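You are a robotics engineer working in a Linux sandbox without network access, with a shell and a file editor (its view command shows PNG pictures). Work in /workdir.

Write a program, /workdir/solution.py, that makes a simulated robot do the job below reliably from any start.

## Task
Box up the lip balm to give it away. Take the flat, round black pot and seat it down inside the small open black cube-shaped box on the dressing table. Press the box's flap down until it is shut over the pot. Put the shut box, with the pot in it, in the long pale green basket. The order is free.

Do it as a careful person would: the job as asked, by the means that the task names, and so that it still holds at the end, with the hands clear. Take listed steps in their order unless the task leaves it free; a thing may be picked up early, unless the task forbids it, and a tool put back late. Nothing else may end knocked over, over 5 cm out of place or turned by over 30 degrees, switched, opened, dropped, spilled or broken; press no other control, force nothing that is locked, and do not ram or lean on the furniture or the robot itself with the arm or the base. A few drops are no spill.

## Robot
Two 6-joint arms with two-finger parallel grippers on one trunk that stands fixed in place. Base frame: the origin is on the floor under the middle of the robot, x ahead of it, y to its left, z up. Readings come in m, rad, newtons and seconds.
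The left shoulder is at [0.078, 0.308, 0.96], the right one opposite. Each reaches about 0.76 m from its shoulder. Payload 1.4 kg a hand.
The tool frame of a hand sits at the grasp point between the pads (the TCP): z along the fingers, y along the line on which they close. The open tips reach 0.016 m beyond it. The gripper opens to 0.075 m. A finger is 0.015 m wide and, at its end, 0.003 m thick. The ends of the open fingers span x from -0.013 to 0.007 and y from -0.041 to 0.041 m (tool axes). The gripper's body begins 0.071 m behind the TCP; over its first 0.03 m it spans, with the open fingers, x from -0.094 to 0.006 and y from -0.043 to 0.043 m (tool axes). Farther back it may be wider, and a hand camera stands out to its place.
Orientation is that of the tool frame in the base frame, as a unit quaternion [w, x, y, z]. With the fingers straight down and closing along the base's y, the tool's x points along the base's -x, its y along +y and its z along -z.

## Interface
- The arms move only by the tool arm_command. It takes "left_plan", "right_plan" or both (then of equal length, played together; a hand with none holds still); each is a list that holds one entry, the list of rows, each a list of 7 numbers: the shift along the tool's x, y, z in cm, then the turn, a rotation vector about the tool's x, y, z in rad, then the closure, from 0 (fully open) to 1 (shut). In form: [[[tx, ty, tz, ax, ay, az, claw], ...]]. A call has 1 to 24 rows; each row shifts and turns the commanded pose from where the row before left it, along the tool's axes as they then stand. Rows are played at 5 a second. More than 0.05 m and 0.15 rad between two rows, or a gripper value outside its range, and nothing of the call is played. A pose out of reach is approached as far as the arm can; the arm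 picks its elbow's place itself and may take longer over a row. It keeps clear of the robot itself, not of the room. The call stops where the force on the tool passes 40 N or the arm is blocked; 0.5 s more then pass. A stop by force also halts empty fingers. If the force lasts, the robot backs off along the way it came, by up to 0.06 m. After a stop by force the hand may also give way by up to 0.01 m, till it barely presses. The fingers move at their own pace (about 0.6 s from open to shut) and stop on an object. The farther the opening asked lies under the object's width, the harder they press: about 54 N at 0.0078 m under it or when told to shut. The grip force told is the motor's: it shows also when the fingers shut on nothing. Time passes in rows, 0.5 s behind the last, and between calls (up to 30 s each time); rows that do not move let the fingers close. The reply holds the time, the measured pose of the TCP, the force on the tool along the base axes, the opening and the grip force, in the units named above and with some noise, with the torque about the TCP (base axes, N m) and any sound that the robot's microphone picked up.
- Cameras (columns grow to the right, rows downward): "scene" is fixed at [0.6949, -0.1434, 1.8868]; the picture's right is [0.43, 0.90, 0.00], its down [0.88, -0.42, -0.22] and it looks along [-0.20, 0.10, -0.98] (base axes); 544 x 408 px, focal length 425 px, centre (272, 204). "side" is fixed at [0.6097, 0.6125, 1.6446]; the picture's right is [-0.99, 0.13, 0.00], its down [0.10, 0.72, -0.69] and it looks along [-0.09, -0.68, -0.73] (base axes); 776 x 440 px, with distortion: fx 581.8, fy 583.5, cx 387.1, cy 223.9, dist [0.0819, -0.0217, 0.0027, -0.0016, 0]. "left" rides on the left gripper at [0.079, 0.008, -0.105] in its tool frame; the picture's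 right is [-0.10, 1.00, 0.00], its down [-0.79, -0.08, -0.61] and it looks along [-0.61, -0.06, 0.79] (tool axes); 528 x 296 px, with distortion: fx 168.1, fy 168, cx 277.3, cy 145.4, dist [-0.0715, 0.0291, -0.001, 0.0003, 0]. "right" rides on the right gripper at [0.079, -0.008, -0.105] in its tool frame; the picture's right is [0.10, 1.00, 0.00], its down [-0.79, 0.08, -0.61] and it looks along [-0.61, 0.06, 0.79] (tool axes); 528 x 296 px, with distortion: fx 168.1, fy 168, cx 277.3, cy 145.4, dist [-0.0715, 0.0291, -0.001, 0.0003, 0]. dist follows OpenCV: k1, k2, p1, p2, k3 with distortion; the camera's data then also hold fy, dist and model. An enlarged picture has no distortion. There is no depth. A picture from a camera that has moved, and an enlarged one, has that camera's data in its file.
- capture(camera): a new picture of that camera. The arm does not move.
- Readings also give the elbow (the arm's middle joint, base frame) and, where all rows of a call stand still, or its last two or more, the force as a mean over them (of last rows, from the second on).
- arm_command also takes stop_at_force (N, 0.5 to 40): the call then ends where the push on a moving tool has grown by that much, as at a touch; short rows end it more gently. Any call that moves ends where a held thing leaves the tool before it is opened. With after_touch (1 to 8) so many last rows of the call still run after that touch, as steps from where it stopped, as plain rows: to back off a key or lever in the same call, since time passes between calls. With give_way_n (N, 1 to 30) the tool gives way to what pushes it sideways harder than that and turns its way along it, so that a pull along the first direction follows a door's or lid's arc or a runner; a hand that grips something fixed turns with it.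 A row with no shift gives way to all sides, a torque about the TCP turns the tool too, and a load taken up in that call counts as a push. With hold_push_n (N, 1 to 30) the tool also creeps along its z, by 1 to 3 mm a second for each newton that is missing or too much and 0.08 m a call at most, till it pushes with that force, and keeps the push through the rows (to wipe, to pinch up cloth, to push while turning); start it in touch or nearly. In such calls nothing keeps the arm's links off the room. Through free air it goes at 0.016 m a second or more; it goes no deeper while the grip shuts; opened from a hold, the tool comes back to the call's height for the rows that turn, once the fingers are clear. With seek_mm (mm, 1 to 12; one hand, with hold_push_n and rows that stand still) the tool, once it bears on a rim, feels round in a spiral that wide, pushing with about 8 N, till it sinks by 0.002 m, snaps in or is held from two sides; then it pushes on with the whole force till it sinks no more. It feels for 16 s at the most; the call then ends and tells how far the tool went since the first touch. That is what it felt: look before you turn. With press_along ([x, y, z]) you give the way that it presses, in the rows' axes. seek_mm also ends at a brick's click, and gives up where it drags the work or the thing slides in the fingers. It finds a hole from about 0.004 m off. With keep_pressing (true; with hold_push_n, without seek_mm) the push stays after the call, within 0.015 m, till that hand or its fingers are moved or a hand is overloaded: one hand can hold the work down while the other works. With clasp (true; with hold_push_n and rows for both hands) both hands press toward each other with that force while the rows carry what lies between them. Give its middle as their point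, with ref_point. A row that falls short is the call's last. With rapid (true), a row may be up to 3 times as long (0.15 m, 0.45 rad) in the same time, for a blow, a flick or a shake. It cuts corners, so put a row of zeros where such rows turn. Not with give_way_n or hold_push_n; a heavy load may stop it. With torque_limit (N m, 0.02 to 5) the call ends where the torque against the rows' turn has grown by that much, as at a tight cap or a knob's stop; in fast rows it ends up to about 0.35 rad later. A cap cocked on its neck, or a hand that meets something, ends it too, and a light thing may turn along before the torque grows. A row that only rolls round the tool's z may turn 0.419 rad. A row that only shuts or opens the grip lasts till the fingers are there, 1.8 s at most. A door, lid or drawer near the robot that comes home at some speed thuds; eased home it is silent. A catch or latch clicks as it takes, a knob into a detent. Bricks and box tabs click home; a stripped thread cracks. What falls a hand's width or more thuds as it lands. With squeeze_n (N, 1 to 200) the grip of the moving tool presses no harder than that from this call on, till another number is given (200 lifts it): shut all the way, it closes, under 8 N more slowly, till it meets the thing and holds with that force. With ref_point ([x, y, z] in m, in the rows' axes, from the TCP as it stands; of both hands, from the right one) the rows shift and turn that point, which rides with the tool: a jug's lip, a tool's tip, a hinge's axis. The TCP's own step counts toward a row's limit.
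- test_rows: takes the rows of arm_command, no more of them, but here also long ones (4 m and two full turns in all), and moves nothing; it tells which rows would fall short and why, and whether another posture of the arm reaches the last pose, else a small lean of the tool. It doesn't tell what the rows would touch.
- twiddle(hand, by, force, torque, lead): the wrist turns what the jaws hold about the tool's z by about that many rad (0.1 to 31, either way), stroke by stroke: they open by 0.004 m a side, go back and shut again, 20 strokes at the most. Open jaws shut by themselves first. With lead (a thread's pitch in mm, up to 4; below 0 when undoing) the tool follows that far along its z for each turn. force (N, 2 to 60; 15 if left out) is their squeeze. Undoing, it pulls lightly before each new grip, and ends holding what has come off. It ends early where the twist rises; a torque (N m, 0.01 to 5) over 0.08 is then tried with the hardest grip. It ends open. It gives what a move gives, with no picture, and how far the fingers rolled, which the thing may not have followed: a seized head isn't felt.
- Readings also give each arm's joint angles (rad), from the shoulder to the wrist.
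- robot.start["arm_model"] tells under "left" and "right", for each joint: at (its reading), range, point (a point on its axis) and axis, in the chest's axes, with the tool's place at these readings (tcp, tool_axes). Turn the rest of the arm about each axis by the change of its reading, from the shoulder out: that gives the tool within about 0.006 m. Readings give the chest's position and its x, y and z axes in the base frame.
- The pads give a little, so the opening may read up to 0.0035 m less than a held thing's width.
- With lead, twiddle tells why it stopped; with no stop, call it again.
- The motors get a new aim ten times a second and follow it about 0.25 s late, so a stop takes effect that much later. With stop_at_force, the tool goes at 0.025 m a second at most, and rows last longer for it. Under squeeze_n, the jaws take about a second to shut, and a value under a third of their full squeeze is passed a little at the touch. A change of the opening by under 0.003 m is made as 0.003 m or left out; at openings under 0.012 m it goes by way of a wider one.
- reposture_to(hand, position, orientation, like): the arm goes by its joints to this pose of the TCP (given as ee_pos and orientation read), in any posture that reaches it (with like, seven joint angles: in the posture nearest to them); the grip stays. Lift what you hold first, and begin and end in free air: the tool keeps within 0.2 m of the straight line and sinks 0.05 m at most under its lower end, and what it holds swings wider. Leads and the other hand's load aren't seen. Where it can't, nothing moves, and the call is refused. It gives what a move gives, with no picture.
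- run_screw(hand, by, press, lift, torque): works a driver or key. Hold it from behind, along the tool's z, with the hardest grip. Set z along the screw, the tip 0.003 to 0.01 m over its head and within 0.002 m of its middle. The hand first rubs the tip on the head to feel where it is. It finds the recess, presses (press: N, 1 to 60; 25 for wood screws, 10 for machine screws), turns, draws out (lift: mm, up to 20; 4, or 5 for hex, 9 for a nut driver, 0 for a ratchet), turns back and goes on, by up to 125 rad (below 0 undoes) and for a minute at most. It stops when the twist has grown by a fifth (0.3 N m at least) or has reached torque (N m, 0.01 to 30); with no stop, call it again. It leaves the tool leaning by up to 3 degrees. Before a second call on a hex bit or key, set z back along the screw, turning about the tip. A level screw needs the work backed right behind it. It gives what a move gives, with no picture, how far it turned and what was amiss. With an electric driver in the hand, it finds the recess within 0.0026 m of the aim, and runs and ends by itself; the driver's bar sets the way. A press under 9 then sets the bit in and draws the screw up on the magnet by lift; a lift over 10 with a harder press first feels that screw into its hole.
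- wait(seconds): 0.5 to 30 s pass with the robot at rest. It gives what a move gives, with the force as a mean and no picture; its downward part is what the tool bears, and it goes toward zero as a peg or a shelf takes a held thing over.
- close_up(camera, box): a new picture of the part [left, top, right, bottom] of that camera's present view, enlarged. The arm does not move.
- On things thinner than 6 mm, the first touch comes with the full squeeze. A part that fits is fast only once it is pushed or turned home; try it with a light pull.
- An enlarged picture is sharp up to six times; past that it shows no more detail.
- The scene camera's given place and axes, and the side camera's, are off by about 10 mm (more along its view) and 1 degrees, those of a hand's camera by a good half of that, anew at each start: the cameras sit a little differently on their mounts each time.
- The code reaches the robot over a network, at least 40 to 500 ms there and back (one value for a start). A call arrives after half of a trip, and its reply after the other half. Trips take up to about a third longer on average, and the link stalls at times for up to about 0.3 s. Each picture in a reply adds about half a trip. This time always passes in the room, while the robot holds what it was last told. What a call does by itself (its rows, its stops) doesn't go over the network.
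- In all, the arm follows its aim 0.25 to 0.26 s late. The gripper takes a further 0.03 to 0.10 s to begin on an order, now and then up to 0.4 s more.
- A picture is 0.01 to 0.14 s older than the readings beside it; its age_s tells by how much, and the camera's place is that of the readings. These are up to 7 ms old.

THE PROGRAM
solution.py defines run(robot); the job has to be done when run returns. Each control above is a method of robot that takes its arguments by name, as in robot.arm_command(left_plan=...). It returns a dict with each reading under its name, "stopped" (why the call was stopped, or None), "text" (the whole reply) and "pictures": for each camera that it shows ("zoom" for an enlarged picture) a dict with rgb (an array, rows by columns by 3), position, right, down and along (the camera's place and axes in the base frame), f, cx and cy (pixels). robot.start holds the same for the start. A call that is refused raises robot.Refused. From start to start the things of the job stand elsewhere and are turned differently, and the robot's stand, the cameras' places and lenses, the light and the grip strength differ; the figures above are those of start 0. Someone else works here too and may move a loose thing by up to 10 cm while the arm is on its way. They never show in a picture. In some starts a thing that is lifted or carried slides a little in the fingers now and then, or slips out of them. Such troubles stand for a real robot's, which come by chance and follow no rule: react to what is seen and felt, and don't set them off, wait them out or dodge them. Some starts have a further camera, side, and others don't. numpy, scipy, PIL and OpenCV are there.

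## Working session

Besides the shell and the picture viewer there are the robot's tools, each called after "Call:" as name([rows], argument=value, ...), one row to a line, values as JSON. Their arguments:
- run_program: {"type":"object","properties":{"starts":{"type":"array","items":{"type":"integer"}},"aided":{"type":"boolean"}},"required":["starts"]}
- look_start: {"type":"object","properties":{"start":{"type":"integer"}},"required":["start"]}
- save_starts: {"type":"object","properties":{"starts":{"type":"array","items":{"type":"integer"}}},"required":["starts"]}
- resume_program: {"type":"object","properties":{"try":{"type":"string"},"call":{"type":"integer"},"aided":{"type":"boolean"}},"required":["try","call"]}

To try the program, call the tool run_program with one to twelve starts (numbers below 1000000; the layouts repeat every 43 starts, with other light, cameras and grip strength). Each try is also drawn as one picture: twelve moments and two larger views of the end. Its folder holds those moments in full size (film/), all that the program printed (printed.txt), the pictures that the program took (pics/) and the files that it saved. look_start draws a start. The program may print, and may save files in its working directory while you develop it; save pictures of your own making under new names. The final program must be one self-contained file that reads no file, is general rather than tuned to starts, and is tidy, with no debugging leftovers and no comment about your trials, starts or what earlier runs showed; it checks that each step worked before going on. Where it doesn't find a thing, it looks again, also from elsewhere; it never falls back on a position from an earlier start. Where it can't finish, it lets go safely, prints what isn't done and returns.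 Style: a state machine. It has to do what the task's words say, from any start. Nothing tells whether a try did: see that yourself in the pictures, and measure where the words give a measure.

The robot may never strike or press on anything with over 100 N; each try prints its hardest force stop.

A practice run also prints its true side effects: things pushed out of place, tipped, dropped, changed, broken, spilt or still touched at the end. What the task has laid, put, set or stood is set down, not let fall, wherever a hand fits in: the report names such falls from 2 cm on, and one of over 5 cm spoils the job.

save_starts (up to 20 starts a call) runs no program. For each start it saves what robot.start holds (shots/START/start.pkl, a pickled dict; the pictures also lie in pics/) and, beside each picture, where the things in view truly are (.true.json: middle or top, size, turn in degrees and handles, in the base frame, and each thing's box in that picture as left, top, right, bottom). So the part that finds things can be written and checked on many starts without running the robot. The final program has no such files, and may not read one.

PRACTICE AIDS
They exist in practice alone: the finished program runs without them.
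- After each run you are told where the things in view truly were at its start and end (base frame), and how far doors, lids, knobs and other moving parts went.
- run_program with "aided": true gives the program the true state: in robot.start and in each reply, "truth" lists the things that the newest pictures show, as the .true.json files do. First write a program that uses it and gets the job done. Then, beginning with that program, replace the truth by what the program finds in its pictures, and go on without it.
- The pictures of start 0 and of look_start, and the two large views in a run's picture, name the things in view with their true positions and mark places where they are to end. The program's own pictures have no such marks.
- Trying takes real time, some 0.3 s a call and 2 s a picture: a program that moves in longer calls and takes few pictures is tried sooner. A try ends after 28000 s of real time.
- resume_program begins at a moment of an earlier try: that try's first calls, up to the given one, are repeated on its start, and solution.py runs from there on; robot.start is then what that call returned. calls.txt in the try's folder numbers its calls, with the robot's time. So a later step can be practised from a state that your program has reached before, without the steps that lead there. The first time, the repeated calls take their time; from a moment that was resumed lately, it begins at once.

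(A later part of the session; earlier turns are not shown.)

Call:
run_program(starts=[1001,1005,1009,1013,1017,1021,1025,1029,1033,1037,1041,1045])

```text
start 1001: the program ran to its end; ended at 229 s after 100 calls; force stops 0; side effects: none; picture: runs/025_start1001/film.png
truly, at the start (base frame, m): lip balm pot middle [0.58, 0.2, 0.764], turned -90.0 degrees; lip balm box middle [0.524, -0.109, 0.77], turned -140.0 degrees; lip balm box flap middle [0.541, -0.129, 0.813], turned to 105.0 degrees (shut 0.0, open 170.0); give away basket top [0.648, -0.121, 0.752], turned 74.0 degrees; give away basket middle [0.648, -0.121, 0.778], turned 74.0 degrees; balm pot lid middle [0.58, 0.2, 0.774], turned -90.0 degrees
truly, at the end (base frame, m): lip balm pot middle [0.629, -0.193, 0.766], turned -177.0 degrees; lip balm box middle [0.63, -0.194, 0.773], turned 165.0 degrees; lip balm box flap middle [0.63, -0.194, 0.794], turned to -0.0 degrees (shut 0.0, open 170.0); give away basket top [0.648, -0.121, 0.752], turned 74.0 degrees; slim liquid lipstick wand cap middle [0.21, 0.794, 0.652], turned -9.0 degrees; slim liquid lipstick wand cap middle [0.192, 0.796, 0.651], turned 17.0 degrees; slim liquid lipstick wand cap middle [0.2, 0.807, 0.652], turned -47.0 degrees; slim liquid lipstick wand cap middle [0.16, 0.8, 0.652], turned 0.0 degrees; lip palette box middle [0.241, 0.769, 0.64], turned 123.0 degrees; slim liquid lipstick wand cap middle [0.17, 0.812, 0.652], turned 35.0 degrees
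truly, parts that move: lip balm box flap turns from 0 (shut) to 170 (open) degrees: 105 at the start, -0 to 105 on the way, -0 at the end; lipstick carton flap turns from 0 (shut) to 170 (open) degrees: -0 at the start, -0 to -0 on the way, -0 at the end; lipstick carton flap turns from 0 (shut) to 170 (open) degrees: -0 at the start, -0 to -0 on the way, -0 at the end; parcel scale tare button slides from 0 (shut) to 2 (open) mm: -0 at the start, -0 to -0 on the way, -0 at the end; right unit top drawer slides from 0 (shut) to 400 (open) mm: 0 at the start, 0 to 0 on the way, 0 at the end; cooler door turns from 0 (shut) to 115 (open) degrees: 0 at the start, 0 to 0 on the way, 0 at the end; right unit second drawer slides from 0 (shut) to 400 (open) mm: 0 at the start, 0 to 0 on the way, 0 at the end
Done: the pot is in the shut box, and the box is in the green basket.

start 1005: the program ran to its end; ended at 274 s after 129 calls; force stops 0; side effects: none; picture: runs/025_start1005/film.png
truly, at the start (base frame, m): lip balm pot middle [0.63, 0.2, 0.764], turned -90.0 degrees; lip balm box middle [0.564, -0.079, 0.77], turned 60.0 degrees; lip balm box flap middle [0.541, -0.066, 0.813], turned to 105.0 degrees (shut 0.0, open 170.0); give away basket top [0.716, -0.226, 0.752], turned -111.0 degrees
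truly, at the end (base frame, m): lip balm pot middle [0.692, -0.296, 0.766], turned -163.0 degrees; lip balm box middle [0.692, -0.297, 0.773], turned 163.0 degrees; lip balm box flap middle [0.692, -0.297, 0.794], turned to 0.0 degrees (shut 0.0, open 170.0); give away basket top [0.717, -0.226, 0.752], turned -111.0 degrees; slim liquid lipstick wand cap middle [0.242, 0.796, 0.651], turned 17.0 degrees; slim liquid lipstick wand cap middle [0.26, 0.794, 0.652], turned -9.0 degrees; slim liquid lipstick wand cap middle [0.21, 0.8, 0.652], turned 0.0 degrees; slim liquid lipstick wand cap middle [0.25, 0.807, 0.652], turned -47.0 degrees; slim liquid lipstick wand cap middle [0.17, 0.803, 0.652], turned -32.0 degrees; lip palette box middle [0.291, 0.769, 0.64], turned 123.0 degrees; slim liquid lipstick wand cap middle [0.22, 0.812, 0.652], turned 35.0 degrees; slim liquid lipstick wand cap middle [0.236, 0.818, 0.652], turned -83.0 degrees
truly, parts that move: lip balm box flap turns from 0 (shut) to 170 (open) degrees: 105 at the start, -0 to 105 on the way, 0 at the end; lipstick carton flap turns from 0 (shut) to 170 (open) degrees: -0 at the start, -0 to -0 on the way, -0 at the end; right unit top drawer slides from 0 (shut) to 400 (open) mm: 0 at the start, 0 to 0 on the way, 0 at the end; parcel scale tare button slides from 0 (shut) to 2 (open) mm: -0 at the start, -0 to -0 on the way, -0 at the end; cooler door turns from 0 (shut) to 115 (open) degrees: 0 at the start, 0 to 0 on the way, 0 at the end; right unit second drawer slides from 0 (shut) to 400 (open) mm: 0 at the start, 0 to 0 on the way, 0 at the end
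Done: the pot is in the shut box, and the box is in the green basket.

start 1009: the program ran to its end; ended at 806 s after 346 calls; force stops 0; side effects: none; picture: runs/025_start1009/film.png
truly, at the start (base frame, m): lip balm pot middle [0.58, 0.25, 0.764], turned -90.0 degrees; lip balm box middle [0.666, 0.024, 0.77], turned -153.0 degrees; lip balm box flap middle [0.678, 0.0, 0.813], turned to 105.0 degrees (shut 0.0, open 170.0); give away basket top [0.673, -0.106, 0.752], turned 178.0 degrees
truly, at the end (base frame, m): lip balm pot middle [0.571, 0.144, 0.771], turned 177.0 degrees; lip balm box middle [0.507, 0.03, 0.77], turned -121.0 degrees; lip balm box flap middle [0.529, 0.017, 0.813], turned to 105.0 degrees (shut 0.0, open 170.0); give away basket top [0.673, -0.106, 0.752], turned 178.0 degrees
truly, parts that move: lip balm box flap turns from 0 (shut) to 170 (open) degrees: 105 at the start, 105 to 105 on the way, 105 at the end; lipstick carton flap turns from 0 (shut) to 170 (open) degrees: -0 at the start, -0 to -0 on the way, -0 at the end; lipstick carton flap turns from 0 (shut) to 170 (open) degrees: -0 at the start, -0 to -0 on the way, -0 at the end; parcel scale tare button slides from 0 (shut) to 2 (open) mm: -0 at the start, -0 to -0 on the way, -0 at the end; lipstick carton flap turns from 0 (shut) to 170 (open) degrees: -0 at the start, -0 to -0 on the way, -0 at the end; lipstick twist barrel turns from 0 (shut) to 360 (open) degrees: -0 at the start, -0 to -0 on the way, -0 at the end; right unit top drawer slides from 0 (shut) to 400 (open) mm: 0 at the start, 0 to 0 on the way, 0 at the end; cooler door turns from 0 (shut) to 115 (open) degrees: 0 at the start, 0 to 0 on the way, 0 at the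 end
Not done: put the pot in the box; shut the flap; put the box in the green basket. Last, the pot is not in sight.

start 1013: the program ran to its end; ended at 261 s after 122 calls; force stops 0; side effects: none; picture: runs/025_start1013/film.png
truly, at the start (base frame, m): lip balm pot middle [0.68, 0.15, 0.764], turned -90.0 degrees; lip balm box middle [0.66, -0.064, 0.77], turned -155.0 degrees; lip balm box flap middle [0.671, -0.088, 0.813], turned to 105.0 degrees (shut 0.0, open 170.0); give away basket top [0.758, -0.336, 0.752], turned 41.0 degrees; slim liquid lipstick wand cap middle [0.292, 0.746, 0.651], turned 17.0 degrees; slim liquid lipstick wand cap middle [0.31, 0.744, 0.652], turned -9.0 degrees; slim liquid lipstick wand cap middle [0.26, 0.75, 0.652], turned 0.0 degrees; slim liquid lipstick wand cap middle [0.3, 0.757, 0.652], turned -47.0 degrees; slim liquid lipstick wand cap middle [0.22, 0.753, 0.652], turned -32.0 degrees; slim liquid lipstick wand cap middle [0.27, 0.762, 0.652], turned 35.0 degrees; lip palette box middle [0.341, 0.719, 0.64], turned 123.0 degrees; slim liquid lipstick wand cap middle [0.286, 0.768, 0.652], turned -83.0 degrees; short liquid lipstick wand cap middle [0.235, 0.754, 0.64], turned 19.0 degrees
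truly, at the end (base frame, m): lip balm pot middle [0.705, -0.388, 0.766], turned -179.0 degrees; lip balm box middle [0.704, -0.388, 0.773], turned 135.0 degrees; lip balm box flap middle [0.704, -0.388, 0.794], turned to -0.0 degrees (shut 0.0, open 170.0); give away basket top [0.758, -0.336, 0.752], turned 41.0 degrees; slim liquid lipstick wand cap middle [0.26, 0.75, 0.652], turned 0.0 degrees; slim liquid lipstick wand cap middle [0.292, 0.746, 0.651], turned 17.0 degrees; slim liquid lipstick wand cap middle [0.31, 0.744, 0.652], turned -9.0 degrees; slim liquid lipstick wand cap middle [0.22, 0.753, 0.652], turned -32.0 degrees; slim liquid lipstick wand cap middle [0.3, 0.757, 0.652], turned -47.0 degrees; slim liquid lipstick wand cap middle [0.27, 0.762, 0.652], turned 35.0 degrees; slim liquid lipstick wand cap middle [0.286, 0.768, 0.652], turned -83.0 degrees; short liquid lipstick wand cap middle [0.235, 0.754, 0.64], turned 19.0 degrees; lip palette box middle [0.341, 0.719, 0.64], turned 123.0 degrees; slim liquid lipstick wand cap middle [0.293, 0.781, 0.652], turned 32.0 degrees; slim liquid lipstick wand cap middle [0.267, 0.776, 0.645], turned 13.0 degrees; slim liquid lipstick wand cap middle [0.31, 0.78, 0.652], turned -41.0 degrees
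truly, parts that move: lip balm box flap turns from 0 (shut) to 170 (open) degrees: 105 at the start, -0 to 119.1 on the way, -0 at the end; lipstick carton flap turns from 0 (shut) to 170 (open) degrees: -0 at the start, -0 to -0 on the way, -0 at the end; lipstick carton flap turns from 0 (shut) to 170 (open) degrees: -0 at the start, -0 to -0 on the way, -0 at the end; lipstick carton flap turns from 0 (shut) to 170 (open) degrees: -0 at the start, -0 to -0 on the way, -0 at the end; parcel scale tare button slides from 0 (shut) to 2 (open) mm: -0 at the start, -0 to -0 on the way, -0 at the end; right unit top drawer slides from 0 (shut) to 400 (open) mm: 0 at the start, 0 to 0 on the way, 0 at the end; cooler door turns from 0 (shut) to 115 (open) degrees: 0 at the start, 0 to 0 on the way, 0 at the end; right unit second drawer slides from 0 (shut) to 400 (open) mm: 0 at the start, 0 to 0 on the way, 0 at the end
Done: the pot is in the shut box, and the box is in the green basket.

start 1017: the program ran to its end; ended at 380 s after 167 calls; force stops 0; side effects: none; picture: runs/025_start1017/film.png
truly, at the start (base frame, m): lip balm pot middle [0.58, 0.25, 0.764], turned -90.0 degrees; lip balm box middle [0.69, -0.042, 0.77], turned -24.0 degrees; lip balm box flap middle [0.701, -0.018, 0.813], turned to 105.0 degrees (shut 0.0, open 170.0); give away basket top [0.59, -0.206, 0.752], turned -1.0 degrees; give away basket middle [0.59, -0.206, 0.778], turned -1.0 degrees; balm pot lid middle [0.58, 0.25, 0.774], turned -90.0 degrees; keep basket middle [0.58, 0.25, 0.778], turned -90.0 degrees
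truly, at the end (base frame, m): lip balm pot middle [0.542, -0.206, 0.766], turned -90.0 degrees; lip balm box middle [0.542, -0.207, 0.773], turned -92.0 degrees; lip balm box flap middle [0.542, -0.207, 0.794], turned to -0.0 degrees (shut 0.0, open 170.0); give away basket top [0.59, -0.206, 0.752], turned -1.0 degrees
truly, parts that move: lip balm box flap turns from 0 (shut) to 170 (open) degrees: 105 at the start, -0 to 105.2 on the way, -0 at the end; parcel scale tare button slides from 0 (shut) to 2 (open) mm: -0 at the start, -0 to -0 on the way, -0 at the end; right unit top drawer slides from 0 (shut) to 400 (open) mm: 0 at the start, 0 to 0 on the way, 0 at the end; lipstick carton flap turns from 0 (shut) to 170 (open) degrees: -0 at the start, -0 to -0 on the way, -0 at the end; lipstick carton flap turns from 0 (shut) to 170 (open) degrees: -0 at the start, -0 to -0 on the way, -0 at the end; lipstick carton flap turns from 0 (shut) to 170 (open) degrees: -0 at the start, -0 to -0 on the way, -0 at the end; cooler door turns from 0 (shut) to 115 (open) degrees: 0 at the start, 0 to 0 on the way, 0 at the end; right unit second drawer slides from 0 (shut) to 400 (open) mm: 0 at the start, 0 to 0 on the way, 0 at the end
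Done: the pot is in the shut box, and the box is in the green basket.

start 1021: the program ran to its end; ended at 307 s after 122 calls; force stops 0; side effects: none; picture: runs/025_start1021/film.png
truly, at the start (base frame, m): lip balm pot middle [0.58, 0.2, 0.764], turned -90.0 degrees; lip balm box middle [0.55, -0.12, 0.77], turned 93.0 degrees; lip balm box flap middle [0.524, -0.122, 0.813], turned to 105.0 degrees (shut 0.0, open 170.0); give away basket top [0.681, -0.258, 0.752], turned 14.0 degrees; balm pot lid middle [0.58, 0.2, 0.774], turned -90.0 degrees; keep basket middle [0.58, 0.2, 0.778], turned -90.0 degrees
truly, at the end (base frame, m): lip balm pot middle [0.613, -0.276, 0.766], turned 134.0 degrees; lip balm box middle [0.612, -0.275, 0.773], turned 113.0 degrees; lip balm box flap middle [0.612, -0.275, 0.794], turned to -0.0 degrees (shut 0.0, open 170.0); give away basket top [0.681, -0.258, 0.752], turned 14.0 degrees; slim liquid lipstick wand cap middle [0.21, 0.794, 0.652], turned -9.0 degrees; slim liquid lipstick wand cap middle [0.192, 0.796, 0.651], turned 17.0 degrees
truly, parts that move: lip balm box flap turns from 0 (shut) to 170 (open) degrees: 105 at the start, -0 to 105 on the way, -0 at the end; parcel scale tare button slides from 0 (shut) to 2 (open) mm: -0 at the start, -0 to -0 on the way, -0 at the end; right unit top drawer slides from 0 (shut) to 400 (open) mm: 0 at the start, 0 to 0 on the way, 0 at the end; lipstick carton flap turns from 0 (shut) to 170 (open) degrees: -0 at the start, -0 to -0 on the way, -0 at the end; lipstick carton flap turns from 0 (shut) to 170 (open) degrees: -0 at the start, -0 to -0 on the way, -0 at the end; cooler door turns from 0 (shut) to 115 (open) degrees: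 0 at the start, 0 to 0 on the way, 0 at the end; right unit second drawer slides from 0 (shut) to 400 (open) mm: 0 at the start, 0 to 0 on the way, 0 at the end
Done: the pot is in the shut box, and the box is in the green basket.

start 1025: the program ran to its end; ended at 201 s after 89 calls; force stops 0; side effects: none; picture: runs/025_start1025/film.png
truly, at the start (base frame, m): lip balm pot middle [0.58, 0.25, 0.764], turned -90.0 degrees; lip balm box middle [0.542, -0.01, 0.77], turned 84.0 degrees; lip balm box flap middle [0.516, -0.007, 0.813], turned to 105.0 degrees (shut 0.0, open 170.0); give away basket top [0.702, -0.191, 0.752], turned -3.0 degrees; balm pot lid middle [0.58, 0.25, 0.774], turned -90.0 degrees; keep basket middle [0.58, 0.25, 0.778], turned -90.0 degrees
truly, at the end (base frame, m): lip balm pot middle [0.63, -0.186, 0.766], turned -78.0 degrees; lip balm box middle [0.629, -0.186, 0.773], turned 87.0 degrees; lip balm box flap middle [0.629, -0.186, 0.794], turned to -0.0 degrees (shut 0.0, open 170.0); give away basket top [0.702, -0.191, 0.752], turned -3.0 degrees
truly, parts that move: lip balm box flap turns from 0 (shut) to 170 (open) degrees: 105 at the start, -0 to 105 on the way, -0 at the end; lipstick carton flap turns from 0 (shut) to 170 (open) degrees: -0 at the start, -0 to -0 on the way, -0 at the end; lipstick carton flap turns from 0 (shut) to 170 (open) degrees: -0 at the start, -0 to -0 on the way, -0 at the end; parcel scale tare button slides from 0 (shut) to 2 (open) mm: -0 at the start, -0 to -0 on the way, -0 at the end; lipstick carton flap turns from 0 (shut) to 170 (open) degrees: -0 at the start, -0 to -0 on the way, -0 at the end; right unit top drawer slides from 0 (shut)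 to 400 (open) mm: 0 at the start, 0 to 0 on the way, 0 at the end; cooler door turns from 0 (shut) to 115 (open) degrees: 0 at the start, 0 to 0 on the way, 0 at the end; right unit second drawer slides from 0 (shut) to 400 (open) mm: 0 at the start, 0 to 0 on the way, 0 at the end
Done: the pot is in the shut box, and the box is in the green basket.

start 1029: the program ran to its end; ended at 280 s after 123 calls; force stops 0; side effects: none; picture: runs/025_start1029/film.png
truly, at the start (base frame, m): lip balm pot middle [0.63, 0.15, 0.764], turned -90.0 degrees; lip balm box middle [0.582, -0.12, 0.77], turned 39.0 degrees; lip balm box flap middle [0.565, -0.1, 0.813], turned to 105.0 degrees (shut 0.0, open 170.0); give away basket top [0.731, -0.191, 0.752], turned -94.0 degrees; slim liquid lipstick wand cap middle [0.26, 0.744, 0.652], turned -9.0 degrees; slim liquid lipstick wand cap middle [0.242, 0.746, 0.651], turned 17.0 degrees; slim liquid lipstick wand cap middle [0.25, 0.757, 0.652], turned -47.0 degrees; slim liquid lipstick wand cap middle [0.21, 0.75, 0.652], turned 0.0 degrees; lip palette box middle [0.291, 0.719, 0.64], turned 123.0 degrees
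truly, at the end (base frame, m): lip balm pot middle [0.725, -0.266, 0.766], turned -156.0 degrees; lip balm box middle [0.725, -0.267, 0.773], turned 176.0 degrees; lip balm box flap middle [0.725, -0.267, 0.794], turned to -0.0 degrees (shut 0.0, open 170.0); give away basket top [0.731, -0.191, 0.752], turned -93.0 degrees; slim liquid lipstick wand cap middle [0.242, 0.746, 0.651], turned 17.0 degrees; slim liquid lipstick wand cap middle [0.26, 0.744, 0.652], turned -9.0 degrees; slim liquid lipstick wand cap middle [0.21, 0.75, 0.652], turned 0.0 degrees; slim liquid lipstick wand cap middle [0.25, 0.757, 0.652], turned -47.0 degrees; slim liquid lipstick wand cap middle [0.17, 0.753, 0.652], turned -32.0 degrees; slim liquid lipstick wand cap middle [0.22, 0.762, 0.652], turned 35.0 degrees; slim liquid lipstick wand cap middle [0.236, 0.768, 0.652], turned -83.0 degrees; lip palette box middle [0.291, 0.719, 0.64], turned 123.0 degrees; short liquid lipstick wand cap middle [0.185, 0.754, 0.64], turned 19.0 degrees; slim liquid lipstick wand cap middle [0.26, 0.78, 0.652], turned -41.0 degrees; slim liquid lipstick wand cap middle [0.243, 0.781, 0.652], turned 32.0 degrees; slim liquid lipstick wand cap middle [0.294, 0.779, 0.65], turned 50.0 degrees
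truly, parts that move: lip balm box flap turns from 0 (shut) to 170 (open) degrees: 105 at the start, -0 to 105 on the way, -0 at the end; lipstick carton flap turns from 0 (shut) to 170 (open) degrees: -0 at the start, -0 to -0 on the way, -0 at the end; lipstick twist barrel turns from 0 (shut) to 360 (open) degrees: -0 at the start, -0 to -0 on the way, -0 at the end; lipstick carton flap turns from 0 (shut) to 170 (open) degrees: -0 at the start, -0 to -0 on the way, -0 at the end; lipstick twist barrel turns from 0 (shut) to 360 (open) degrees: -0 at the start, -0 to -0 on the way, -0 at the end; lipstick twist barrel turns from 0 (shut) to 360 (open) degrees: -0 at the start, -0 to -0 on the way, -0 at the end; lipstick carton flap turns from 0 (shut) to 170 (open) degrees: -0 at the start, -0 to -0 on the way, -0 at the end; parcel scale tare button slides from 0 (shut) to 2 (open) mm: -0 at the start, -0 to -0 on the way, -0 at the end
Done: the pot is in the shut box, and the box is in the green basket.

start 1033: the program ran to its end; ended at 285 s after 123 calls; force stops 0; side effects: none; picture: runs/025_start1033/film.png
truly, at the start (base frame, m): lip balm pot middle [0.68, 0.15, 0.764], turned -90.0 degrees; lip balm box middle [0.698, -0.189, 0.77], turned -15.0 degrees; lip balm box flap middle [0.705, -0.164, 0.813], turned to 105.0 degrees (shut 0.0, open 170.0); give away basket top [0.671, -0.408, 0.752], turned 7.0 degrees; give away basket middle [0.671, -0.408, 0.778], turned 7.0 degrees; slim liquid lipstick wand cap middle [0.31, 0.744, 0.652], turned -9.0 degrees; slim liquid lipstick wand cap middle [0.292, 0.746, 0.651], turned 17.0 degrees
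truly, at the end (base frame, m): lip balm pot middle [0.598, -0.418, 0.766], turned 116.0 degrees; lip balm box middle [0.598, -0.417, 0.773], turned 106.0 degrees; lip balm box flap middle [0.598, -0.417, 0.794], turned to -0.0 degrees (shut 0.0, open 170.0); give away basket top [0.671, -0.408, 0.752], turned 7.0 degrees; slim liquid lipstick wand cap middle [0.26, 0.75, 0.652], turned 0.0 degrees; slim liquid lipstick wand cap middle [0.292, 0.746, 0.651], turned 17.0 degrees; slim liquid lipstick wand cap middle [0.31, 0.744, 0.652], turned -9.0 degrees; slim liquid lipstick wand cap middle [0.22, 0.753, 0.652], turned -32.0 degrees; slim liquid lipstick wand cap middle [0.3, 0.757, 0.652], turned -47.0 degrees; slim liquid lipstick wand cap middle [0.27, 0.762, 0.652], turned 35.0 degrees; slim liquid lipstick wand cap middle [0.286, 0.768, 0.652], turned -83.0 degrees; short liquid lipstick wand cap middle [0.235, 0.754, 0.64], turned 19.0 degrees; balm pot lid middle [0.598, -0.418, 0.776], turned 116.0 degrees; lip palette box middle [0.341, 0.719, 0.64], turned 123.0 degrees; slim liquid lipstick wand cap middle [0.293, 0.781, 0.652], turned 32.0 degrees; slim liquid lipstick wand cap middle [0.267, 0.776, 0.645], turned 13.0 degrees
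truly, parts that move: lip balm box flap turns from 0 (shut) to 170 (open) degrees: 105 at the start, -0 to 105 on the way, -0 at the end; parcel scale tare button slides from 0 (shut) to 2 (open) mm: -0 at the start, -0 to -0 on the way, -0 at the end; right unit top drawer slides from 0 (shut) to 400 (open) mm: 0 at the start, 0 to 0 on the way, 0 at the end; lipstick carton flap turns from 0 (shut) to 170 (open) degrees: -0 at the start, -0 to -0 on the way, -0 at the end; lipstick carton flap turns from 0 (shut) to 170 (open) degrees: -0 at the start, -0 to -0 on the way, -0 at the end; lipstick carton flap turns from 0 (shut) to 170 (open) degrees: -0 at the start, -0 to -0 on the way, -0 at the end; cooler door turns from 0 (shut) to 115 (open) degrees: 0 at the start, 0 to 0 on the way, 0 at the end; right unit second drawer slides from 0 (shut) to 400 (open) mm: 0 at the start, 0 to 0 on the way, 0 at the end
Done: the pot is in the shut box, and the box is in the green basket.

start 1037: the program ran to its end; ended at 329 s after 145 calls; force stops 0; side effects: none; picture: runs/025_start1037/film.png
truly, at the start (base frame, m): lip balm pot middle [0.63, 0.2, 0.764], turned -90.0 degrees; lip balm box middle [0.69, -0.082, 0.77], turned -6.0 degrees; lip balm box flap middle [0.693, -0.056, 0.813], turned to 105.0 degrees (shut 0.0, open 170.0); give away basket top [0.642, -0.265, 0.752], turned 12.0 degrees; give away basket middle [0.642, -0.265, 0.778], turned 12.0 degrees
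truly, at the end (base frame, m): lip balm pot middle [0.57, -0.282, 0.766], turned 112.0 degrees; lip balm box middle [0.57, -0.282, 0.773], turned 102.0 degrees; lip balm box flap middle [0.57, -0.282, 0.794], turned to -0.0 degrees (shut 0.0, open 170.0); give away basket top [0.642, -0.265, 0.752], turned 12.0 degrees; balm pot lid middle [0.57, -0.282, 0.776], turned 112.0 degrees; slim liquid lipstick wand cap middle [0.242, 0.796, 0.651], turned 17.0 degrees; slim liquid lipstick wand cap middle [0.26, 0.794, 0.652], turned -9.0 degrees; slim liquid lipstick wand cap middle [0.21, 0.8, 0.652], turned 0.0 degrees; slim liquid lipstick wand cap middle [0.25, 0.807, 0.652], turned -47.0 degrees
truly, parts that move: lip balm box flap turns from 0 (shut) to 170 (open) degrees: 105 at the start, -0 to 105 on the way, -0 at the end; parcel scale tare button slides from 0 (shut) to 2 (open) mm: -0 at the start, -0 to -0 on the way, -0 at the end; lipstick carton flap turns from 0 (shut) to 170 (open) degrees: -0 at the start, -0 to -0 on the way, -0 at the end; right unit top drawer slides from 0 (shut) to 400 (open) mm: 0 at the start, 0 to 0 on the way, 0 at the end; lipstick carton flap turns from 0 (shut) to 170 (open) degrees: -0 at the start, -0 to -0 on the way, -0 at the end; lipstick carton flap turns from 0 (shut) to 170 (open) degrees: -0 at the start, -0 to -0 on the way, -0 at the end; cooler door turns from 0 (shut) to 115 (open) degrees: 0 at the start, 0 to 0 on the way, 0 at the end; right unit second drawer slides from 0 (shut) to 400 (open) mm: 0 at the start, 0 to 0 on the way, 0 at the end
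Done: the pot is in the shut box, and the box is in the green basket.

start 1041: the program ran to its end; ended at 327 s after 139 calls; force stops 0; side effects: none; picture: runs/025_start1041/film.png
truly, at the start (base frame, m): lip balm pot middle [0.63, 0.2, 0.764], turned -90.0 degrees; lip balm box middle [0.666, -0.059, 0.77], turned -98.0 degrees; lip balm box flap middle [0.692, -0.063, 0.813], turned to 105.0 degrees (shut 0.0, open 170.0); give away basket top [0.665, -0.327, 0.752], turned 148.0 degrees
truly, at the end (base frame, m): lip balm pot middle [0.606, -0.288, 0.766], turned -111.0 degrees; lip balm box middle [0.605, -0.288, 0.773], turned -122.0 degrees; lip balm box flap middle [0.605, -0.288, 0.794], turned to -0.0 degrees (shut 0.0, open 170.0); give away basket top [0.665, -0.327, 0.752], turned 148.0 degrees; slim liquid lipstick wand cap middle [0.26, 0.794, 0.652], turned -9.0 degrees; slim liquid lipstick wand cap middle [0.242, 0.796, 0.651], turned 17.0 degrees
truly, parts that move: lip balm box flap turns from 0 (shut) to 170 (open) degrees: 105 at the start, -0 to 105 on the way, -0 at the end; parcel scale tare button slides from 0 (shut) to 2 (open) mm: -0 at the start, -0 to -0 on the way, -0 at the end; lipstick carton flap turns from 0 (shut) to 170 (open) degrees: -0 at the start, -0 to -0 on the way, -0 at the end; lipstick carton flap turns from 0 (shut) to 170 (open) degrees: -0 at the start, -0 to -0 on the way, -0 at the end; lipstick carton flap turns from 0 (shut) to 170 (open) degrees: -0 at the start, -0 to -0 on the way, -0 at the end; right unit top drawer slides from 0 (shut) to 400 (open) mm: 0 at the start, 0 to 0 on the way, 0 at the end; cooler door turns from 0 (shut) to 115 (open) degrees: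 0 at the start, 0 to 0 on the way, 0 at the end; right unit second drawer slides from 0 (shut) to 400 (open) mm: 0 at the start, 0 to 0 on the way, 0 at the end
Done: the pot is in the shut box, and the box is in the green basket.

start 1045: the program ran to its end; ended at 757 s after 347 calls; force stops 0; side effects: none; picture: runs/025_start1045/film.png
truly, at the start (base frame, m): lip balm pot middle [0.63, 0.2, 0.764], turned -90.0 degrees; lip balm box middle [0.554, 0.003, 0.77], turned -51.0 degrees; lip balm box flap middle [0.574, 0.02, 0.813], turned to 105.0 degrees (shut 0.0, open 170.0); give away basket top [0.573, -0.212, 0.752], turned 94.0 degrees; give away basket middle [0.573, -0.212, 0.778], turned 94.0 degrees; slim liquid lipstick wand cap middle [0.26, 0.794, 0.652], turned -9.0 degrees; slim liquid lipstick wand cap middle [0.242, 0.796, 0.651], turned 17.0 degrees
truly, at the end (base frame, m): lip balm pot middle [0.576, -0.26, 0.766], turned -168.0 degrees; lip balm box middle [0.574, -0.262, 0.773], turned -179.0 degrees; lip balm box flap middle [0.574, -0.262, 0.794], turned to -0.0 degrees (shut 0.0, open 170.0); give away basket top [0.564, -0.208, 0.752], turned 91.0 degrees; slim liquid lipstick wand cap middle [0.242, 0.796, 0.651], turned 17.0 degrees; slim liquid lipstick wand cap middle [0.26, 0.794, 0.652], turned -9.0 degrees; slim liquid lipstick wand cap middle [0.21, 0.8, 0.652], turned 0.0 degrees; balm pot lid middle [0.576, -0.26, 0.776], turned -168.0 degrees; slim liquid lipstick wand cap middle [0.25, 0.807, 0.652], turned -47.0 degrees
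truly, parts that move: lip balm box flap turns from 0 (shut) to 170 (open) degrees: 105 at the start, -0 to 105.1 on the way, -0 at the end; lipstick carton flap turns from 0 (shut) to 170 (open) degrees: -0 at the start, -0 to -0 on the way, -0 at the end; lipstick carton flap turns from 0 (shut) to 170 (open) degrees: -0 at the start, -0 to -0 on the way, -0 at the end; lipstick carton flap turns from 0 (shut) to 170 (open) degrees: -0 at the start, -0 to -0 on the way, -0 at the end; parcel scale tare button slides from 0 (shut) to 2 (open) mm: -0 at the start, -0 to -0 on the way, -0 at the end; right unit top drawer slides from 0 (shut) to 400 (open) mm: 0 at the start, 0 to 0 on the way, 0 at the end; cooler door turns from 0 (shut) to 115 (open) degrees: 0 at the start, 0 to 0 on the way, 0 at the end; right unit second drawer slides from 0 (shut) to 400 (open) mm: 0 at the start, 0 to 0 on the way, 0 at the end
Done: the pot is in the shut box, and the box is in the green basket.
```

```bash
cd /workdir; ls runs | tail -15; cat runs/025_start1009/printed.txt; head -60 runs/025_start1009/calls.txt | cut -c1-220
```

```text
024_start281
024_start292
024_start303
025_start1001
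025_start1005
025_start1009
025_start1013
025_start1017
025_start1021
025_start1025
025_start1029
025_start1033
025_start1037
025_start1041
025_start1045
Not done: put the pot in the box; shut the flap; put the box in the green basket. Last, the pot is not in sight.
1 2.4 s arm_command
2 7.1 s arm_command
3 7.5 s capture
4 8.8 s close_up
5 10.7 s close_up
6 12.6 s close_up
7 19.5 s arm_command
8 20.9 s arm_command
9 21.3 s close_up
10 22.1 s close_up
11 28.2 s arm_command
12 29.6 s arm_command
13 35.3 s arm_command
14 36.6 s arm_command
15 37.0 s close_up
16 37.7 s close_up
17 43.7 s arm_command
18 45.0 s arm_command
19 45.4 s capture
20 46.7 s close_up
21 48.6 s close_up
22 50.4 s close_up
23 68.0 s arm_command
24 69.4 s arm_command
25 69.8 s close_up
26 72.2 s arm_command
27 76.8 s arm_command
28 77.2 s close_up
29 80.4 s arm_command
30 82.9 s arm_command
31 84.8 s arm_command
32 87.8 s arm_command
33 90.7 s arm_command
34 93.5 s arm_command
35 97.7 s arm_command
36 99.8 s arm_command
37 101.9 s arm_command
38 103.9 s arm_command
39 104.3 s close_up
40 120.6 s arm_command
41 123.5 s arm_command
42 126.0 s arm_command
43 128.3 s arm_command
44 131.1 s arm_command
45 136.8 s arm_command
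46 138.9 s arm_command
47 139.4 s capture
48 140.5 s close_up
49 142.1 s close_up
50 143.6 s close_up
51 145.0 s close_up
52 149.9 s arm_command
53 154.8 s arm_command
54 155.2 s close_up
55 158.6 s arm_command
56 159.0 s close_up
57 161.5 s arm_command
58 164.3 s arm_command
59 164.7 s close_up
60 167.6 s arm_command
```

View /workdir/runs/025_start1009/film.png

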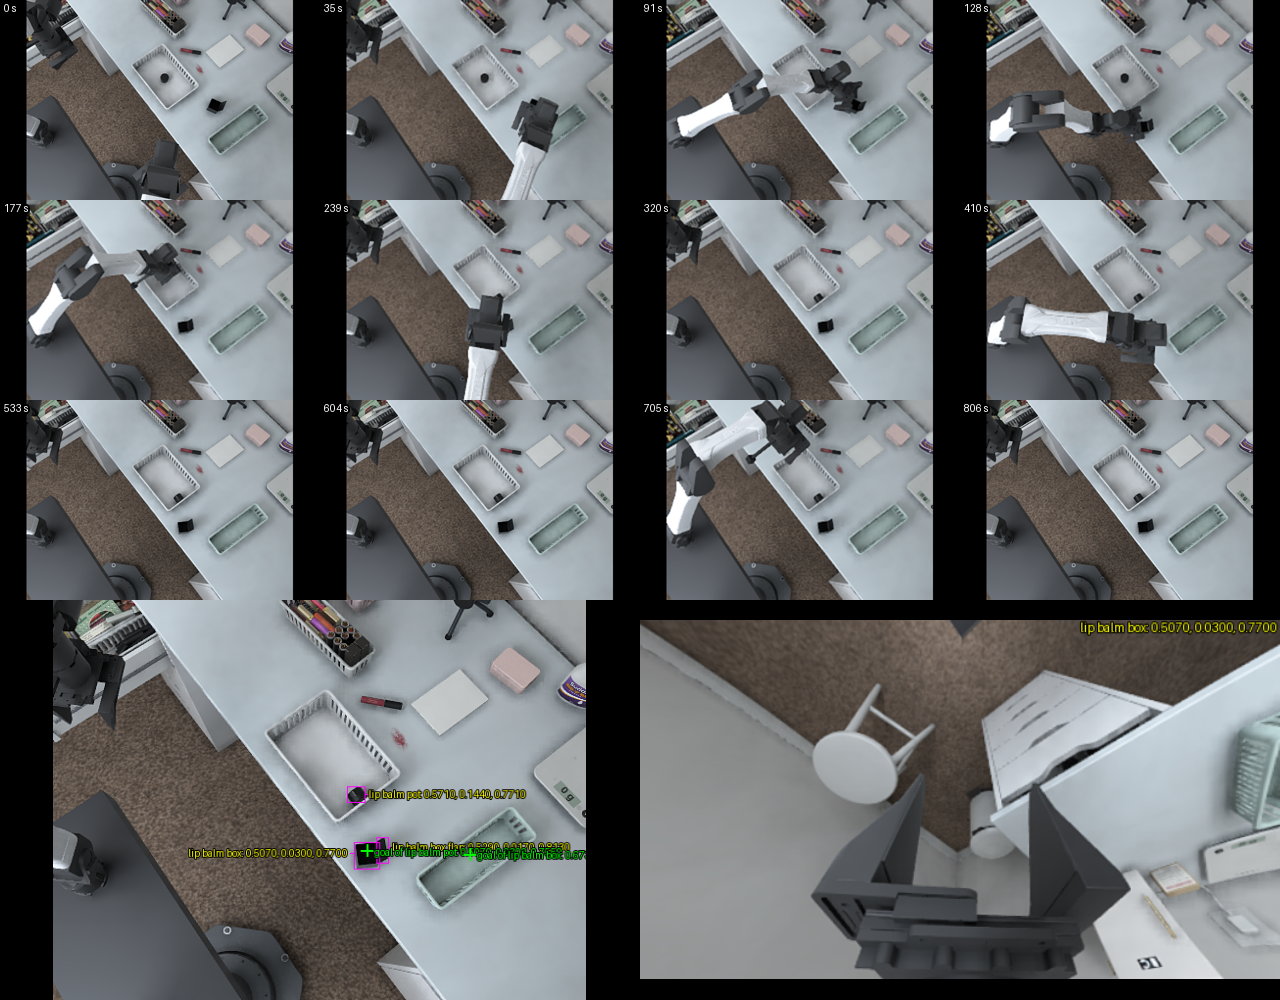

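```bash
cd /workdir; sed -n 60,100p runs/025_start1009/calls.txt | cut -c1-220; ls runs/025_start1009/; ls runs/025_start1009/pics | head -80; for s in runs/025_*; do echo $s $(wc -l < $s/calls.txt) $(grep -vE "^[0-9]+ [0-9.]+ s [a-z_]+$" $s/calls.txt | cut -c1-200| head -5); done
```

```text
60 167.6 s arm_command
61 168.0 s close_up
62 170.1 s arm_command
63 173.1 s arm_command
64 177.2 s arm_command
65 179.4 s arm_command
66 182.0 s arm_command
67 182.4 s close_up
68 186.0 s arm_command
69 191.6 s arm_command
70 191.9 s capture
71 193.1 s close_up
72 194.9 s close_up
73 196.5 s close_up
74 198.3 s close_up
75 198.9 s close_up
76 200.8 s close_up
77 202.4 s close_up
78 204.1 s close_up
79 207.9 s arm_command
80 213.5 s arm_command
81 213.9 s close_up
82 214.5 s close_up
83 215.8 s close_up
84 220.9 s arm_command
85 221.3 s close_up
86 221.9 s close_up
87 223.4 s close_up
88 224.8 s close_up
89 231.0 s arm_command
90 233.1 s arm_command
91 238.8 s arm_command
92 239.2 s close_up
93 239.8 s close_up
94 241.1 s close_up
95 246.3 s arm_command
96 246.8 s close_up
97 247.4 s close_up
98 248.9 s close_up
99 250.4 s close_up
100 256.3 s arm_command
calls.txt
film
film.png
pics
printed.txt
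solution.py
000_left.json
000_left.png
000_right.json
000_right.png
000_scene.json
000_scene.png
000_side.json
000_side.png
004_scene.json
004_scene.png
005_zoom.json
005_zoom.png
006_zoom.json
006_zoom.png
007_zoom.json
007_zoom.png
012_zoom.json
012_zoom.png
013_zoom.json
013_zoom.png
020_zoom.json
020_zoom.png
021_zoom.json
021_zoom.png
025_scene.json
025_scene.png
026_zoom.json
026_zoom.png
027_zoom.json
027_zoom.png
028_zoom.json
028_zoom.png
032_zoom.json
032_zoom.png
036_zoom.json
036_zoom.png
051_zoom.json
051_zoom.png
062_scene.json
062_scene.png
063_zoom.json
063_zoom.png
064_zoom.json
064_zoom.png
065_zoom.json
065_zoom.png
066_zoom.json
066_zoom.png
070_zoom.json
070_zoom.png
073_zoom.json
073_zoom.png
076_zoom.json
076_zoom.png
079_zoom.json
079_zoom.png
086_zoom.json
086_zoom.png
090_scene.json
090_scene.png
091_zoom.json
091_zoom.png
092_zoom.json
092_zoom.png
093_zoom.json
093_zoom.png
094_zoom.json
094_zoom.png
095_zoom.json
095_zoom.png
096_zoom.json
096_zoom.png
097_zoom.json
097_zoom.png
099_zoom.json
099_zoom.png
103_zoom.json
103_zoom.png
104_zoom.json
104_zoom.png
runs/025_start1001 100
runs/025_start1005 129
runs/025_start1009 346
runs/025_start1013 122
runs/025_start1017 167
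runs/025_start1021 122
runs/025_start1025 89
runs/025_start1029 123
runs/025_start1033 123
runs/025_start1037 145
runs/025_start1041 139
runs/025_start1045 347
```

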